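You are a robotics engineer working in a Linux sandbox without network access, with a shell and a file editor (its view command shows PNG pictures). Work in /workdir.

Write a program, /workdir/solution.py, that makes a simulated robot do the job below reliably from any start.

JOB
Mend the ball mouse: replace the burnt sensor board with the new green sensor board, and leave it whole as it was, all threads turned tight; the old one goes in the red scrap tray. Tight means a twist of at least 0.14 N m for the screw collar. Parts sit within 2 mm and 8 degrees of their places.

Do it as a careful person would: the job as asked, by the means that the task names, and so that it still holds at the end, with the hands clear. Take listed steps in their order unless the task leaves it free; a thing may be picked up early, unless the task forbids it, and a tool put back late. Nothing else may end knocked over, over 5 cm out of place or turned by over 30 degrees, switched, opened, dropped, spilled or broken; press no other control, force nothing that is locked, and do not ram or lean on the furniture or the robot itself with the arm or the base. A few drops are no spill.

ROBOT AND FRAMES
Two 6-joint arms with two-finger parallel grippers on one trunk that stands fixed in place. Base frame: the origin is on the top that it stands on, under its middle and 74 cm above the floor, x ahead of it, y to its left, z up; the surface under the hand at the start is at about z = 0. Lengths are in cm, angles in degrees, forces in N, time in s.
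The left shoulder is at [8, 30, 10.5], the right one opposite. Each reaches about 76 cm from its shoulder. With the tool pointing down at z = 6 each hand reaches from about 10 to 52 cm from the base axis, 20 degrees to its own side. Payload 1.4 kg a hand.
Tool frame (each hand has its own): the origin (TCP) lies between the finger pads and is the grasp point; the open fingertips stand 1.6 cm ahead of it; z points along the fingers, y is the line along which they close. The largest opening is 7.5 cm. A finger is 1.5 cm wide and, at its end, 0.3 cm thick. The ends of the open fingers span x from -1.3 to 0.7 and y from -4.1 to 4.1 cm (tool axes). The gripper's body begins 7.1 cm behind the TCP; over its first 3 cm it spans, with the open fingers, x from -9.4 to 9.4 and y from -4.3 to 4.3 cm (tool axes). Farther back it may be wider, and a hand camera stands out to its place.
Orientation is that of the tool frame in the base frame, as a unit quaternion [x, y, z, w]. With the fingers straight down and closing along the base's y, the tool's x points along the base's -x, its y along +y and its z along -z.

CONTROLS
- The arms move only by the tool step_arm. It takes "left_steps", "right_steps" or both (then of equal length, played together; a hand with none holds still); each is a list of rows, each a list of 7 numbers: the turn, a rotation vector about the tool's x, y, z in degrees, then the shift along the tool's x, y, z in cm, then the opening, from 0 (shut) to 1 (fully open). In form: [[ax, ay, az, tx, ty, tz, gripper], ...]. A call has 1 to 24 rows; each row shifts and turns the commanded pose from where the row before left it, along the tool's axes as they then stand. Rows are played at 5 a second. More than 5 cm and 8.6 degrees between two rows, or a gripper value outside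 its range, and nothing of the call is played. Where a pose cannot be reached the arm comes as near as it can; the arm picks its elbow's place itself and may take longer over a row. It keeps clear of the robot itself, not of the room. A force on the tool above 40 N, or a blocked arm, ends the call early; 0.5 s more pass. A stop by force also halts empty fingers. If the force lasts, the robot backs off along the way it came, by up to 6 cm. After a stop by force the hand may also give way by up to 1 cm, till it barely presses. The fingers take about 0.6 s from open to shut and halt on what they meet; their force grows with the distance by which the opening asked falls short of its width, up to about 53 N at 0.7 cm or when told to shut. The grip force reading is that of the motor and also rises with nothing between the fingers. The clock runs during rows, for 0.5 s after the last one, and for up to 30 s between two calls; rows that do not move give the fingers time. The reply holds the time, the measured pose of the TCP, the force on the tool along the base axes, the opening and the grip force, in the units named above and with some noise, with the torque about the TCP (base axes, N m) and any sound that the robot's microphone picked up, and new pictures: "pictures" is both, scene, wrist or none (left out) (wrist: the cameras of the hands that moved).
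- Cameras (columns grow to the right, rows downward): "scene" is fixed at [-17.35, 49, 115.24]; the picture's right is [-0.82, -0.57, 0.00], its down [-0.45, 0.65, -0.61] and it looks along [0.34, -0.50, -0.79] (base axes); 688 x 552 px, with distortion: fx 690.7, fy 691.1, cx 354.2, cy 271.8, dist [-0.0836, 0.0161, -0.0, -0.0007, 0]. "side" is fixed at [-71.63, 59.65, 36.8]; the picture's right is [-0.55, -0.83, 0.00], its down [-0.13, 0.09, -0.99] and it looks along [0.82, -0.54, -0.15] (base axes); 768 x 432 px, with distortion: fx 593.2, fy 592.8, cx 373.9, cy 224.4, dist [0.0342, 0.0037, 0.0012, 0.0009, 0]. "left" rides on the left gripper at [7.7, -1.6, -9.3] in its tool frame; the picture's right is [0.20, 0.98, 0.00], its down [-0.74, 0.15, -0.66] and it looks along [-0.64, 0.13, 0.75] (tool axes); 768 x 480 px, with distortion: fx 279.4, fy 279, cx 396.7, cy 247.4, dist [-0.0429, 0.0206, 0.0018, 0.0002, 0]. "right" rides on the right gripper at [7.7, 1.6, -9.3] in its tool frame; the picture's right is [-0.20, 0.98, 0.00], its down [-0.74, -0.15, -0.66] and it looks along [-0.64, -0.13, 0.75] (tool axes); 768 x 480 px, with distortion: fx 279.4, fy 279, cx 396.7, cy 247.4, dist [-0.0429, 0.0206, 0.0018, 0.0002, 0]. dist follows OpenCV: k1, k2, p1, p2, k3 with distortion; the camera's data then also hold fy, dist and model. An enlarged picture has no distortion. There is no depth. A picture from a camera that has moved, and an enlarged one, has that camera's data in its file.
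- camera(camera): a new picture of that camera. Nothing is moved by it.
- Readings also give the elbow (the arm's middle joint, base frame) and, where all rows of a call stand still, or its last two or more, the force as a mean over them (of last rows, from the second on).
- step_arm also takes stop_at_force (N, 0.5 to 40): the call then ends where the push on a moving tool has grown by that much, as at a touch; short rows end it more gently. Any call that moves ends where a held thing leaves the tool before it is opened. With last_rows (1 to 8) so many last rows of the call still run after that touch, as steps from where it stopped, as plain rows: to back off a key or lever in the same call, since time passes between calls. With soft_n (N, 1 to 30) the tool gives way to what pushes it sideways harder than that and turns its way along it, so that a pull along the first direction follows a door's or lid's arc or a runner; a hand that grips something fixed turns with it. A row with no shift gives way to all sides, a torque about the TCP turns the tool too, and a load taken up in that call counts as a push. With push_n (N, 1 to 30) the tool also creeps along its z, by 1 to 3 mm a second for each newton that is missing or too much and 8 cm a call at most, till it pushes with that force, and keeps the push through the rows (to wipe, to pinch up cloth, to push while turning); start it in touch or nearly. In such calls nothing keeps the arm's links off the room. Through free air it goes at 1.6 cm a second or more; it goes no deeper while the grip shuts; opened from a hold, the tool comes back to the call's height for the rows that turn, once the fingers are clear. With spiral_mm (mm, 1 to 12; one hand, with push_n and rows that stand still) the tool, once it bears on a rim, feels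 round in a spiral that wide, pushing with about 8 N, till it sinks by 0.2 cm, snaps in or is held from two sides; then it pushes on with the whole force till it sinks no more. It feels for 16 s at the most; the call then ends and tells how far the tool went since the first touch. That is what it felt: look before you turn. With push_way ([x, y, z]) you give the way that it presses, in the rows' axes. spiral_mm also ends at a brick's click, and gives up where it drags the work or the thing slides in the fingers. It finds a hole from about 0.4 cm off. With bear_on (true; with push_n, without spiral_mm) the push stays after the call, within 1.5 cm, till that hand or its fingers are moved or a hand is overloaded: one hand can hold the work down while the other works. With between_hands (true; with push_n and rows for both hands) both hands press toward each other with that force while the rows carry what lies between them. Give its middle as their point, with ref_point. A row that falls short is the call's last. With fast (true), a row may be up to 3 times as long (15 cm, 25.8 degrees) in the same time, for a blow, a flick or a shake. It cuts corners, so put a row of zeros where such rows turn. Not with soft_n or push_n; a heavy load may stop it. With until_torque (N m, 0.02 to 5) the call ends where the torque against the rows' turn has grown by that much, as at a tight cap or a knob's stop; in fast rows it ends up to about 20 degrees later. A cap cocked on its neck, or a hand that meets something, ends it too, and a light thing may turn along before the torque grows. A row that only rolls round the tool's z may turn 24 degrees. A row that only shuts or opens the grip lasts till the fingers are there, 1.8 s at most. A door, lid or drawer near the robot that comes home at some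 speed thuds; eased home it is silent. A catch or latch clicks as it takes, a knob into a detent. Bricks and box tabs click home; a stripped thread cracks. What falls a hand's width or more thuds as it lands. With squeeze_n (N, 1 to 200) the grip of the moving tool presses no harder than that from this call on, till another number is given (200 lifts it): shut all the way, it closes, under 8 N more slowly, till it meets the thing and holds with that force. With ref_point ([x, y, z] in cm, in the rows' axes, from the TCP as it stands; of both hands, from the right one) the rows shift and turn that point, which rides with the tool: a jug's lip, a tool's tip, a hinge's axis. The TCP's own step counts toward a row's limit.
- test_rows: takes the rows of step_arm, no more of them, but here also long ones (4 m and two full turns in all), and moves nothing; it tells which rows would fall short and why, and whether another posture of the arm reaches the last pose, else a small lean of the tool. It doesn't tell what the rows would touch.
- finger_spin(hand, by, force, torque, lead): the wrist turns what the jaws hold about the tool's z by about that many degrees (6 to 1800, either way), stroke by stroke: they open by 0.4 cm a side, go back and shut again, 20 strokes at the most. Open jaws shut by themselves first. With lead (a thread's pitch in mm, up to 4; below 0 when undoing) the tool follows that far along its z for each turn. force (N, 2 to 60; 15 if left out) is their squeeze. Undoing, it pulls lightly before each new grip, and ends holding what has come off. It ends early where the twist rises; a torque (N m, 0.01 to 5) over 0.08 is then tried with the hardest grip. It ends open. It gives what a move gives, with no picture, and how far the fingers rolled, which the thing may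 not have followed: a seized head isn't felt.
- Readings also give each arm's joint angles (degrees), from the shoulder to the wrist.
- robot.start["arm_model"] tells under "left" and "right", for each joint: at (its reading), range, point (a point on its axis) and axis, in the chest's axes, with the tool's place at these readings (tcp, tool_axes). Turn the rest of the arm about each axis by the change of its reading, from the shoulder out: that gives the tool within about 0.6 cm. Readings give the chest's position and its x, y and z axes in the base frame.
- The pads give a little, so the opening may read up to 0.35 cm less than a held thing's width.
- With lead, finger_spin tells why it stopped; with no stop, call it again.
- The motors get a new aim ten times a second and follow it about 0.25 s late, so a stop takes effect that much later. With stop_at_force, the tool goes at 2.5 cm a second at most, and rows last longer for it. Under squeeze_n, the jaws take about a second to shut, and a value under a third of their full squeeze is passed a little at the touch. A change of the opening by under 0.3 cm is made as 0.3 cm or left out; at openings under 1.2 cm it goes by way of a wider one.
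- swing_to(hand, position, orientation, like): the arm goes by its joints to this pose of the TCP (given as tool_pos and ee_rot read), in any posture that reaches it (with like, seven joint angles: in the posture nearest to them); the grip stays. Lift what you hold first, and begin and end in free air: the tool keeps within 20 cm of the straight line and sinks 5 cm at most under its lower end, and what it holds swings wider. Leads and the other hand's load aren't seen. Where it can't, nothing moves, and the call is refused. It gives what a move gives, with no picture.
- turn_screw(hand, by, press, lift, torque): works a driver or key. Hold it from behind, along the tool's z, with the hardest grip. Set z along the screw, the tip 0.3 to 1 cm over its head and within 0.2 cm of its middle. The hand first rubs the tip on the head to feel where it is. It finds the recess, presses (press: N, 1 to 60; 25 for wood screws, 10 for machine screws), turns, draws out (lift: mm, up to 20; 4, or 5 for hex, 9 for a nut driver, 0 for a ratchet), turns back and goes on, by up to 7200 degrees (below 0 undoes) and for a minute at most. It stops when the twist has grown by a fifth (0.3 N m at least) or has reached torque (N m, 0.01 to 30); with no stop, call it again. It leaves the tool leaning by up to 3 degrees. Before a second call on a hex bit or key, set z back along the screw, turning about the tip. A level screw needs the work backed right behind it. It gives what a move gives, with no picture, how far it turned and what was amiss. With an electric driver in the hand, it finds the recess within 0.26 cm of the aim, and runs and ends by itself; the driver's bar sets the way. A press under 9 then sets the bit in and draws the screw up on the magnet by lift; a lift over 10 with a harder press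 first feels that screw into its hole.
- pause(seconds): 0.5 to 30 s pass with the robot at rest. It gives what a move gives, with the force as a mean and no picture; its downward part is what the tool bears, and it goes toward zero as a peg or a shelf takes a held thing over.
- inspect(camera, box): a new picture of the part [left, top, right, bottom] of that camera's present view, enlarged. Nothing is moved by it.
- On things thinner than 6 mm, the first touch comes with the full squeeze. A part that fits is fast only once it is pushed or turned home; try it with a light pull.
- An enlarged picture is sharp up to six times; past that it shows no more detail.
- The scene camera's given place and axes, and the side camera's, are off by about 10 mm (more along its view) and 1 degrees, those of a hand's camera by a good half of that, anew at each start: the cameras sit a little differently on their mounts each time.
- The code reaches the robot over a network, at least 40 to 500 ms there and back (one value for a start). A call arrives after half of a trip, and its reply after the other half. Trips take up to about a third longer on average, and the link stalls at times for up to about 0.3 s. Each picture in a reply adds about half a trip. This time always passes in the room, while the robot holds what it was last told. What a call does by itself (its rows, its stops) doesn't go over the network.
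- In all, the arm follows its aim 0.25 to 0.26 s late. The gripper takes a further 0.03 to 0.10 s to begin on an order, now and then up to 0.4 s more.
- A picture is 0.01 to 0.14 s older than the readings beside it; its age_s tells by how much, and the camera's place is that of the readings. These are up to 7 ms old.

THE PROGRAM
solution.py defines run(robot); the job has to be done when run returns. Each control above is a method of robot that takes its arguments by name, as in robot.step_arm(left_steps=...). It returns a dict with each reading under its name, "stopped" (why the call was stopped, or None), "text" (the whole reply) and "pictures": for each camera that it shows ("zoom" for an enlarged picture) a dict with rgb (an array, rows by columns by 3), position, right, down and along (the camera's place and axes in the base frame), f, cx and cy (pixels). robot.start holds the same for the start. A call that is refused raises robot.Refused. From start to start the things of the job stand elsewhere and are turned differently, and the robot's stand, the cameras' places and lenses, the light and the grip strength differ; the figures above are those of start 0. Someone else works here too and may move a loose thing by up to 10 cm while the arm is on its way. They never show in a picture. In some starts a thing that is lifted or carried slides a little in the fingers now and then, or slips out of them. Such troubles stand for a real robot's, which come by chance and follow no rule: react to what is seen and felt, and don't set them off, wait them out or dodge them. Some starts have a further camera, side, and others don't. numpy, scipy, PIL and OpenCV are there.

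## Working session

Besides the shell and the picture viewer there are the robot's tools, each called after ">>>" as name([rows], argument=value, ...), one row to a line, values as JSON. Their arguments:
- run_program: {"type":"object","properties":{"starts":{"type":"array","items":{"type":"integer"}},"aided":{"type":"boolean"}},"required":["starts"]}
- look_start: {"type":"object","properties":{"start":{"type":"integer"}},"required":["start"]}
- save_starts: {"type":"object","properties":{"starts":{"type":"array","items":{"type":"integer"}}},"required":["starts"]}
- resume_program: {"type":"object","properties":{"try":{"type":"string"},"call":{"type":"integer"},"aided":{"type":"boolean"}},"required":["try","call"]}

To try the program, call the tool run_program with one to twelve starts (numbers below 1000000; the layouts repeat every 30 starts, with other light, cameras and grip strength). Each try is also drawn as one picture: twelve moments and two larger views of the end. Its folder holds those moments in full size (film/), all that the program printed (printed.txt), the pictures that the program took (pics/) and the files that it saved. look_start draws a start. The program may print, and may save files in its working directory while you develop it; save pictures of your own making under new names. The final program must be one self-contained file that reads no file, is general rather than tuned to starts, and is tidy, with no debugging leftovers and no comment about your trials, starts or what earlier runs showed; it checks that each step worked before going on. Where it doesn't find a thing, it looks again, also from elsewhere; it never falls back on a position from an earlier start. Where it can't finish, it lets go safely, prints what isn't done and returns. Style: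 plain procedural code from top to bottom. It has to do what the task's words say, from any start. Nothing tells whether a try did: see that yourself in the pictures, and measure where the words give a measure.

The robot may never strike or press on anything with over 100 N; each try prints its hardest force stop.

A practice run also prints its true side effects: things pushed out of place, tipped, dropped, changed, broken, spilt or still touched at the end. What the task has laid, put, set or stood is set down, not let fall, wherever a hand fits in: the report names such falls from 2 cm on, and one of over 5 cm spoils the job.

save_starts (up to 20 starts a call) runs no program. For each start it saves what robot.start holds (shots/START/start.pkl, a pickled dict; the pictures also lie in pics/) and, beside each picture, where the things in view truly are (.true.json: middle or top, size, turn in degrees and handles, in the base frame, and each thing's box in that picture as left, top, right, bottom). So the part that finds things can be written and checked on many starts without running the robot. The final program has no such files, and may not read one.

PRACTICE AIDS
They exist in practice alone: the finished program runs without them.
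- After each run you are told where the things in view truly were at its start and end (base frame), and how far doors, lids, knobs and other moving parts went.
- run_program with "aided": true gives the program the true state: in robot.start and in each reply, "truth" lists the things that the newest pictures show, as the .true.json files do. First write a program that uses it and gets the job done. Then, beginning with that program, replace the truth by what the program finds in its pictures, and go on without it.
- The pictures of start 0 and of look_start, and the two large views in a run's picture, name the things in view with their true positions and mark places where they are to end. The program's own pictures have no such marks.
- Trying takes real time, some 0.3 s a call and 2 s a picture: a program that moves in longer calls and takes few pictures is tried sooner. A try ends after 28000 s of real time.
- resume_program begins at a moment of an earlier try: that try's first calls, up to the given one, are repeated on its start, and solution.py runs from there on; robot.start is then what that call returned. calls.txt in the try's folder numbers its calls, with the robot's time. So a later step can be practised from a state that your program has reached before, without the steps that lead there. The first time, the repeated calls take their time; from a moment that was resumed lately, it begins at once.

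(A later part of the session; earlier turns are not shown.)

```bash
cd /workdir; for s in 30 34 41 50; do echo "=== $s"; grep "PRINT once\|COLLAR\|TIGHTEN\|rolled\|SEARCH\|STOPPED\|False\|GRASP" runs/017_start$s/dbg.txt | grep -v "TIGHTEN False\|ring 2.5 False" | cut -c1-170 | sed 's/stopped in row \([0-9]*\) ([a-z]* hand): the torque grew by the amount asked; the commanded pose is now the measured one/TQ row \1/'; done
```

```text
=== 30
[40 39s] COLLAR 0.019 yaw -54 mouse yaw 88.4
[43 48s] rolled None to 134.7 [ 0.04 -0.01 -0.11] [2.7 2.1 1.8]
[53 60s] COLLAR 0.118 yaw -57 mouse yaw 89.4
[56 70s] rolled None to 133.2 [-0.25  0.45 -0.07] [4.3 3.3 0. ]
[66 82s] COLLAR 0.219 yaw -57 mouse yaw 89.4
[69 91s] rolled None to 132.8 [-0.4   0.37 -0.05] [-0.1  0.3 -0.9]
[76 100s] COLLAR 0.319 yaw -57 mouse yaw 89.4
[79 110s] rolled None to 132.0 [-0.01  0.04 -0.07] [0.2 1.  2. ]
[86 119s] COLLAR 0.405 yaw -57 mouse yaw 89.3
[89 128s] rolled None to 132.0 [-0.06 -0.01 -0.09] [2.6 3.4 1.6]
[98 140s] COLLAR 0.409 yaw -57 mouse yaw 89.4
[99 142s] GRASP collar table right tilt 0 yaw 149
[112 156s] sight right collar 0.4 False q 0.39 
[150 186s] GRASP ball ring right tilt 10 yaw 28
[188 221s] GRASP cup table right tilt 0 yaw 149
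[204 238s] held cup False q 0.15 [0.1 0.  3.2] up [0. 0.] gap 4.74
[213 244s] held cup False q 0.20 [0.1 0.  3.2] up [0. 0.] gap 4.74
[236 270s] GRASP lens table right tilt 0 yaw 89
[275 309s] GRASP burnt board tray right tilt 0 yaw 89
[318 349s] GRASP green board mouse right tilt 0 yaw 95
[360 385s] GRASP lens mouse right tilt 0 yaw -180
[405 421s] GRASP cup mouse right tilt 0 yaw -90
[425 448s] held cup False q 0.22 [ 0.13 -0.01  3.14] up [-0.17  0.26] gap 4.74
[427 450s] held cup False q 0.24 [ 0.13 -0.01  3.14] up [-0.17  0.26] gap 4.74
[463 472s] held cup False q 0.27 [ 0.13 -0.01  3.14] up [-0.17  0.26] gap 4.74
[477 480s] held cup False q 0.31 [ 0.13 -0.01  3.14] up [-0.17  0.26] gap 4.74
[482 485s] GRASP ball mouse right tilt 0 yaw 150
[514 515s] GRASP collar mouse right tilt 0 yaw 150
[572 562s] sight right collar 0.4 False q 0.31 
[572 562s] COLLAR 0.407 yaw 131 mouse yaw 88.9
[575 575s] rolled None to -57.9 [ 0.17 -0.11  0.06] [3.8 1.1 1.7]
[582 584s] COLLAR 0.308 yaw 131 mouse yaw 88.9
[585 596s] rolled None to -58.5 [-0.09  0.2   0.1 ] [2.7 1.8 2.9]
[592 605s] COLLAR 0.201 yaw 131 mouse yaw 88.9
[595 617s] rolled None to -58.3 [-0.09 -0.32  0.08] [1.8 1.6 2.7]
[602 626s] COLLAR 0.097 yaw 131 mouse yaw 89.0
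[605 638s] STOPPED TQ row 14
[605 642s] rolled TQ row 14 to -14.5 [-0.03 -0.02 -0.12] [-0.5 -0.8 
[611 651s] TIGHTEN True limit 0.34 yaw -23.4 [-0.09  0.1   0.45]
[622 659s] COLLAR 0.015 yaw -26 mouse yaw 88.5
=== 34
[16 11s] sight right green board 2.5 False q 0.00 
[37 33s] COLLAR 0.013 yaw -143 mouse yaw 89.0
[40 42s] rolled None to 46.0 [-0.06 -0.06 -0.07] [ 1.4 -0.8  1.9]
[51 55s] COLLAR 0.116 yaw -142 mouse yaw 88.8
[54 64s] rolled None to 46.4 [-0.58 -0.36 -0.07] [ 2.4 -0.4 -0.6]
[62 74s] COLLAR 0.220 yaw -142 mouse yaw 88.9
[65 83s] rolled None to 46.5 [-0.58 -0.49 -0.04] [ 1.2 -1.1 -1. ]
[72 93s] COLLAR 0.276 yaw -142 mouse yaw 89.5
[75 102s] rolled None to 47.0 [-0.02 -0.1  -0.09] [ 1.3 -0.4  1.3]
[82 111s] COLLAR 0.424 yaw -142 mouse yaw 90.3
[84 113s] STOPPED stopped in row 16 (left hand): the held thing left the tool; the commanded pose is now the measured one
[84 117s] rolled stopped in row 16 (left hand): the held thing left the tool; the commanded pose is now the measured one to -40.0 [-0.03  0.    0.04] [-4.3  4.9 -3.2]
[89 125s] sight left mouse 2.5 False q 0.25 
[90 125s] sight left mouse 4.0 False q 0.19 
[93 126s] SEARCHED mouse [32.94  0.04  0.02] yaw 123.1 lean 0.3 False
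[93 126s] PRINT once more: the mouse was not at its place
[106 136s] COLLAR 0.444 yaw -143 mouse yaw 124.2
[109 146s] rolled None to 44.1 [ 0.09  0.15 -0.61] [-0.4  1.1 -0.3]
[123 163s] COLLAR 0.399 yaw -47 mouse yaw 106.1
[124 165s] GRASP collar table right tilt 0 yaw -44
[178 206s] GRASP ball ring left tilt 0 yaw 46
[219 246s] GRASP cup table left tilt 0 yaw 46
[241 263s] held cup False q 0.20 [0.06 0.   3.07] up [0.26 0.25] gap 4.73
[245 268s] held cup False q 0.14 [0.06 0.   3.07] up [0.26 0.25] gap 4.73
[260 282s] GRASP lens table right tilt 0 yaw 105
[302 322s] GRASP burnt board tray right tilt 0 yaw 106
[341 356s] GRASP green board mouse left tilt 20 yaw -66
[384 396s] GRASP lens mouse right tilt 0 yaw 60
[428 432s] GRASP cup mouse left tilt 0 yaw -30
[449 456s] held cup False q 0.20 [0.11 0.02 3.18] up [ 0.12 -0.33] gap 4.73
[481 477s] GRASP ball mouse left tilt 0 yaw 90
[514 507s] GRASP collar mouse right tilt 0 yaw 60
[588 573s] COLLAR 0.424 yaw 146 mouse yaw 104.6
[591 584s] rolled None to -43.1 [-0.12 -0.09  0.07] [2.1 3.2 3.7]
[601 596s] COLLAR 0.313 yaw 146 mouse yaw 104.5
[604 606s] rolled None to -43.9 [-0.15  0.03  0.05] [3.  3.6 2.5]
[612 617s] COLLAR 0.206 yaw 146 mouse yaw 104.6
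[615 626s] rolled None to -43.2 [-0.09 -0.19  0.08] [3.5 4.6 2.9]
[622 636s] COLLAR 0.108 yaw 146 mouse yaw 104.6
[625 643s] STOPPED TQ row 14
[625 648s] rolled TQ row 14 to 2.7 [-0.16  0.04 -0.15] [-1.7 -1.3  0
[634 661s] TIGHTEN True limit 0.33 yaw -12.1 [-0.15 -0.07  0.38]
[640 664s] COLLAR 0.011 yaw -14 mouse yaw 104.6
=== 41
[38 40s] COLLAR 0.002 yaw -146 mouse yaw 88.4
[41 50s] rolled None to 42.8 [-0.58 -0.46 -0.08] [ 0.  -0.8  0.5]
[49 61s] COLLAR 0.120 yaw -146 mouse yaw 91.2
[52 70s] rolled None to 43.6 [-0.48 -0.42 -0.07] [ 0.6 -0.5  0.3]
[67 90s] COLLAR 0.213 yaw -44 mouse yaw 92.3
[70 99s] rolled None to 146.2 [-0.7   0.51 -0.03] [5.  6.7 0.3]
[85 120s] COLLAR 0.332 yaw -144 mouse yaw 92.0
[88 130s] rolled None to 45.5 [-0.03  0.01 -0.04] [-2.9  1.6 -0.8]
[106 152s] COLLAR 0.398 yaw -44 mouse yaw 93.4
[109 162s] rolled None to 145.7 [-0.01  0.01  0.  ] [ 1.5  1.8 -0.2]
[122 180s] COLLAR 0.430 yaw -144 mouse yaw 92.4
[123 183s] GRASP collar table left tilt 0 yaw -148
[172 227s] GRASP ball ring left tilt 0 yaw -147
[213 269s] GRASP cup table right tilt 0 yaw -58
[243 304s] held cup False q 0.26 [ 0.3  -0.    2.94] up [-0.15  0.03] gap 4.74
[256 318s] GRASP lens table left tilt 0 yaw -87
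[300 370s] GRASP burnt board tray right tilt 0 yaw 93
[344 420s] GRASP green board mouse left tilt 10 yaw -119
[402 473s] GRASP lens mouse left tilt 0 yaw 91
[448 518s] GRASP cup mouse right tilt 0 yaw 150
[473 551s] held cup False q 0.25 [0.11 0.01 3.32] up [-0.04 -0.08] gap 4.74
[497 567s] held cup False q 0.18 [0.11 0.01 3.32] up [-0.04 -0.08] gap 4.74
[502 572s] GRASP ball mouse left tilt 0 yaw -90
[536 611s] GRASP collar mouse left tilt 0 yaw -30
[606 680s] COLLAR 0.416 yaw 44 mouse yaw 93.9
[609 692s] rolled None to -146.2 [0.7  0.54 0.12] [ 4.3 -5.8  3.3]
[616 701s] COLLAR 0.291 yaw 45 mouse yaw 93.9
[619 714s] rolled None to -146.1 [0.8  0.63 0.09] [ 5.4 -7.   3.9]
[629 727s] COLLAR 0.198 yaw 45 mouse yaw 93.8
[632 738s] rolled None to -145.5 [0.28 0.33 0.07] [ 2.3 -3.5  3.8]
[641 750s] COLLAR 0.099 yaw 45 mouse yaw 93.8
[644 762s] STOPPED TQ row 14
[644 767s] rolled TQ row 14 to -100.4 [ 0.13  0.16 -0.13] [ 0.3 -0.2 
[652 779s] TIGHTEN True limit 0.35 yaw -112.8 [0.14 0.53 0.52]
[665 790s] COLLAR 0.003 yaw -115 mouse yaw 92.3
=== 50
[41 35s] COLLAR 0.001 yaw -42 mouse yaw 90.4
[44 44s] rolled None to 147.8 [-0.67  0.53 -0.01] [2.8 2.1 0.5]
[51 52s] COLLAR 0.111 yaw -42 mouse yaw 90.8
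[54 61s] rolled None to 148.1 [-0.79  0.59 -0.02] [5.1 6.6 2.3]
[62 71s] COLLAR 0.194 yaw -43 mouse yaw 91.0
[65 80s] rolled None to 147.6 [-0.69  0.56 -0.05] [2.2 3.3 2.2]
[77 94s] COLLAR 0.323 yaw -43 mouse yaw 91.2
[80 103s] rolled None to 146.9 [-0.04  0.01 -0.04] [1.8 4.3 1.9]
[87 112s] COLLAR 0.397 yaw -42 mouse yaw 91.0
[90 121s] rolled None to 147.3 [ 0.03  0.   -0.08] [-2.1 -3.2 -0.1]
[98 131s] COLLAR 0.403 yaw -43 mouse yaw 91.1
[99 133s] GRASP collar table right tilt 0 yaw 151
[161 183s] GRASP ball ring left tilt 0 yaw -149
[200 217s] GRASP cup table right tilt 0 yaw 153
[220 239s] held cup False q 0.31 [0.1 0.  3.2] up [0. 0.] gap 4.76
[229 244s] held cup False q 0.23 [0.1 0.  3.2] up [0. 0.] gap 4.76
[234 255s] held cup False q 0.27 [0.1 0.  3.2] up [0. 0.] gap 4.76
[249 270s] GRASP lens table right tilt 0 yaw 91
[287 304s] GRASP burnt board tray right tilt 0 yaw 91
[329 334s] GRASP green board mouse left tilt 0 yaw -112
[376 370s] GRASP lens mouse right tilt 0 yaw 119
[455 429s] GRASP cup mouse right tilt 0 yaw -120
[472 448s] held cup False q 0.25 [ 0.31 -0.    3.22] up [-0.21  0.06] gap 4.76
[501 468s] GRASP ball mouse left tilt 0 yaw 60
[544 509s] GRASP collar mouse right tilt 0 yaw -30
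[549 518s] sight right collar 2.5 False q 0.05 
[550 518s] sight right collar 4.0 False q 0.15 
[553 520s] SEARCHED collar [ 33.88 -25.13  -0.32] yaw -0.0 lean 1.4 False
[553 520s] PRINT once more: the collar was not at its place
[553 520s] GRASP collar mouse right tilt 0 yaw -30
[635 575s] COLLAR 0.435 yaw 147 mouse yaw 90.7
[638 586s] rolled None to -42.7 [-0.28 -0.05  0.03] [1.1 2.  2.1]
[645 595s] COLLAR 0.303 yaw 147 mouse yaw 90.6
[648 607s] rolled None to -42.5 [-0.22 -0.05  0.08] [-0.2  2.5  2.8]
[655 616s] COLLAR 0.195 yaw 147 mouse yaw 90.7
[658 626s] rolled None to -42.5 [-0.09  0.04  0.08] [2.3 2.6 2.1]
[666 636s] COLLAR 0.092 yaw 147 mouse yaw 90.7
[669 645s] STOPPED TQ row 13
[669 650s] rolled TQ row 13 to 4.6 [-0.1   0.02 -0.07] [-1.  -0.9 -0
[676 659s] TIGHTEN True limit 0.31 yaw -5.7 [-0.03  0.    0.5 ]
[682 662s] COLLAR 0.012 yaw -8 mouse yaw 90.2
```

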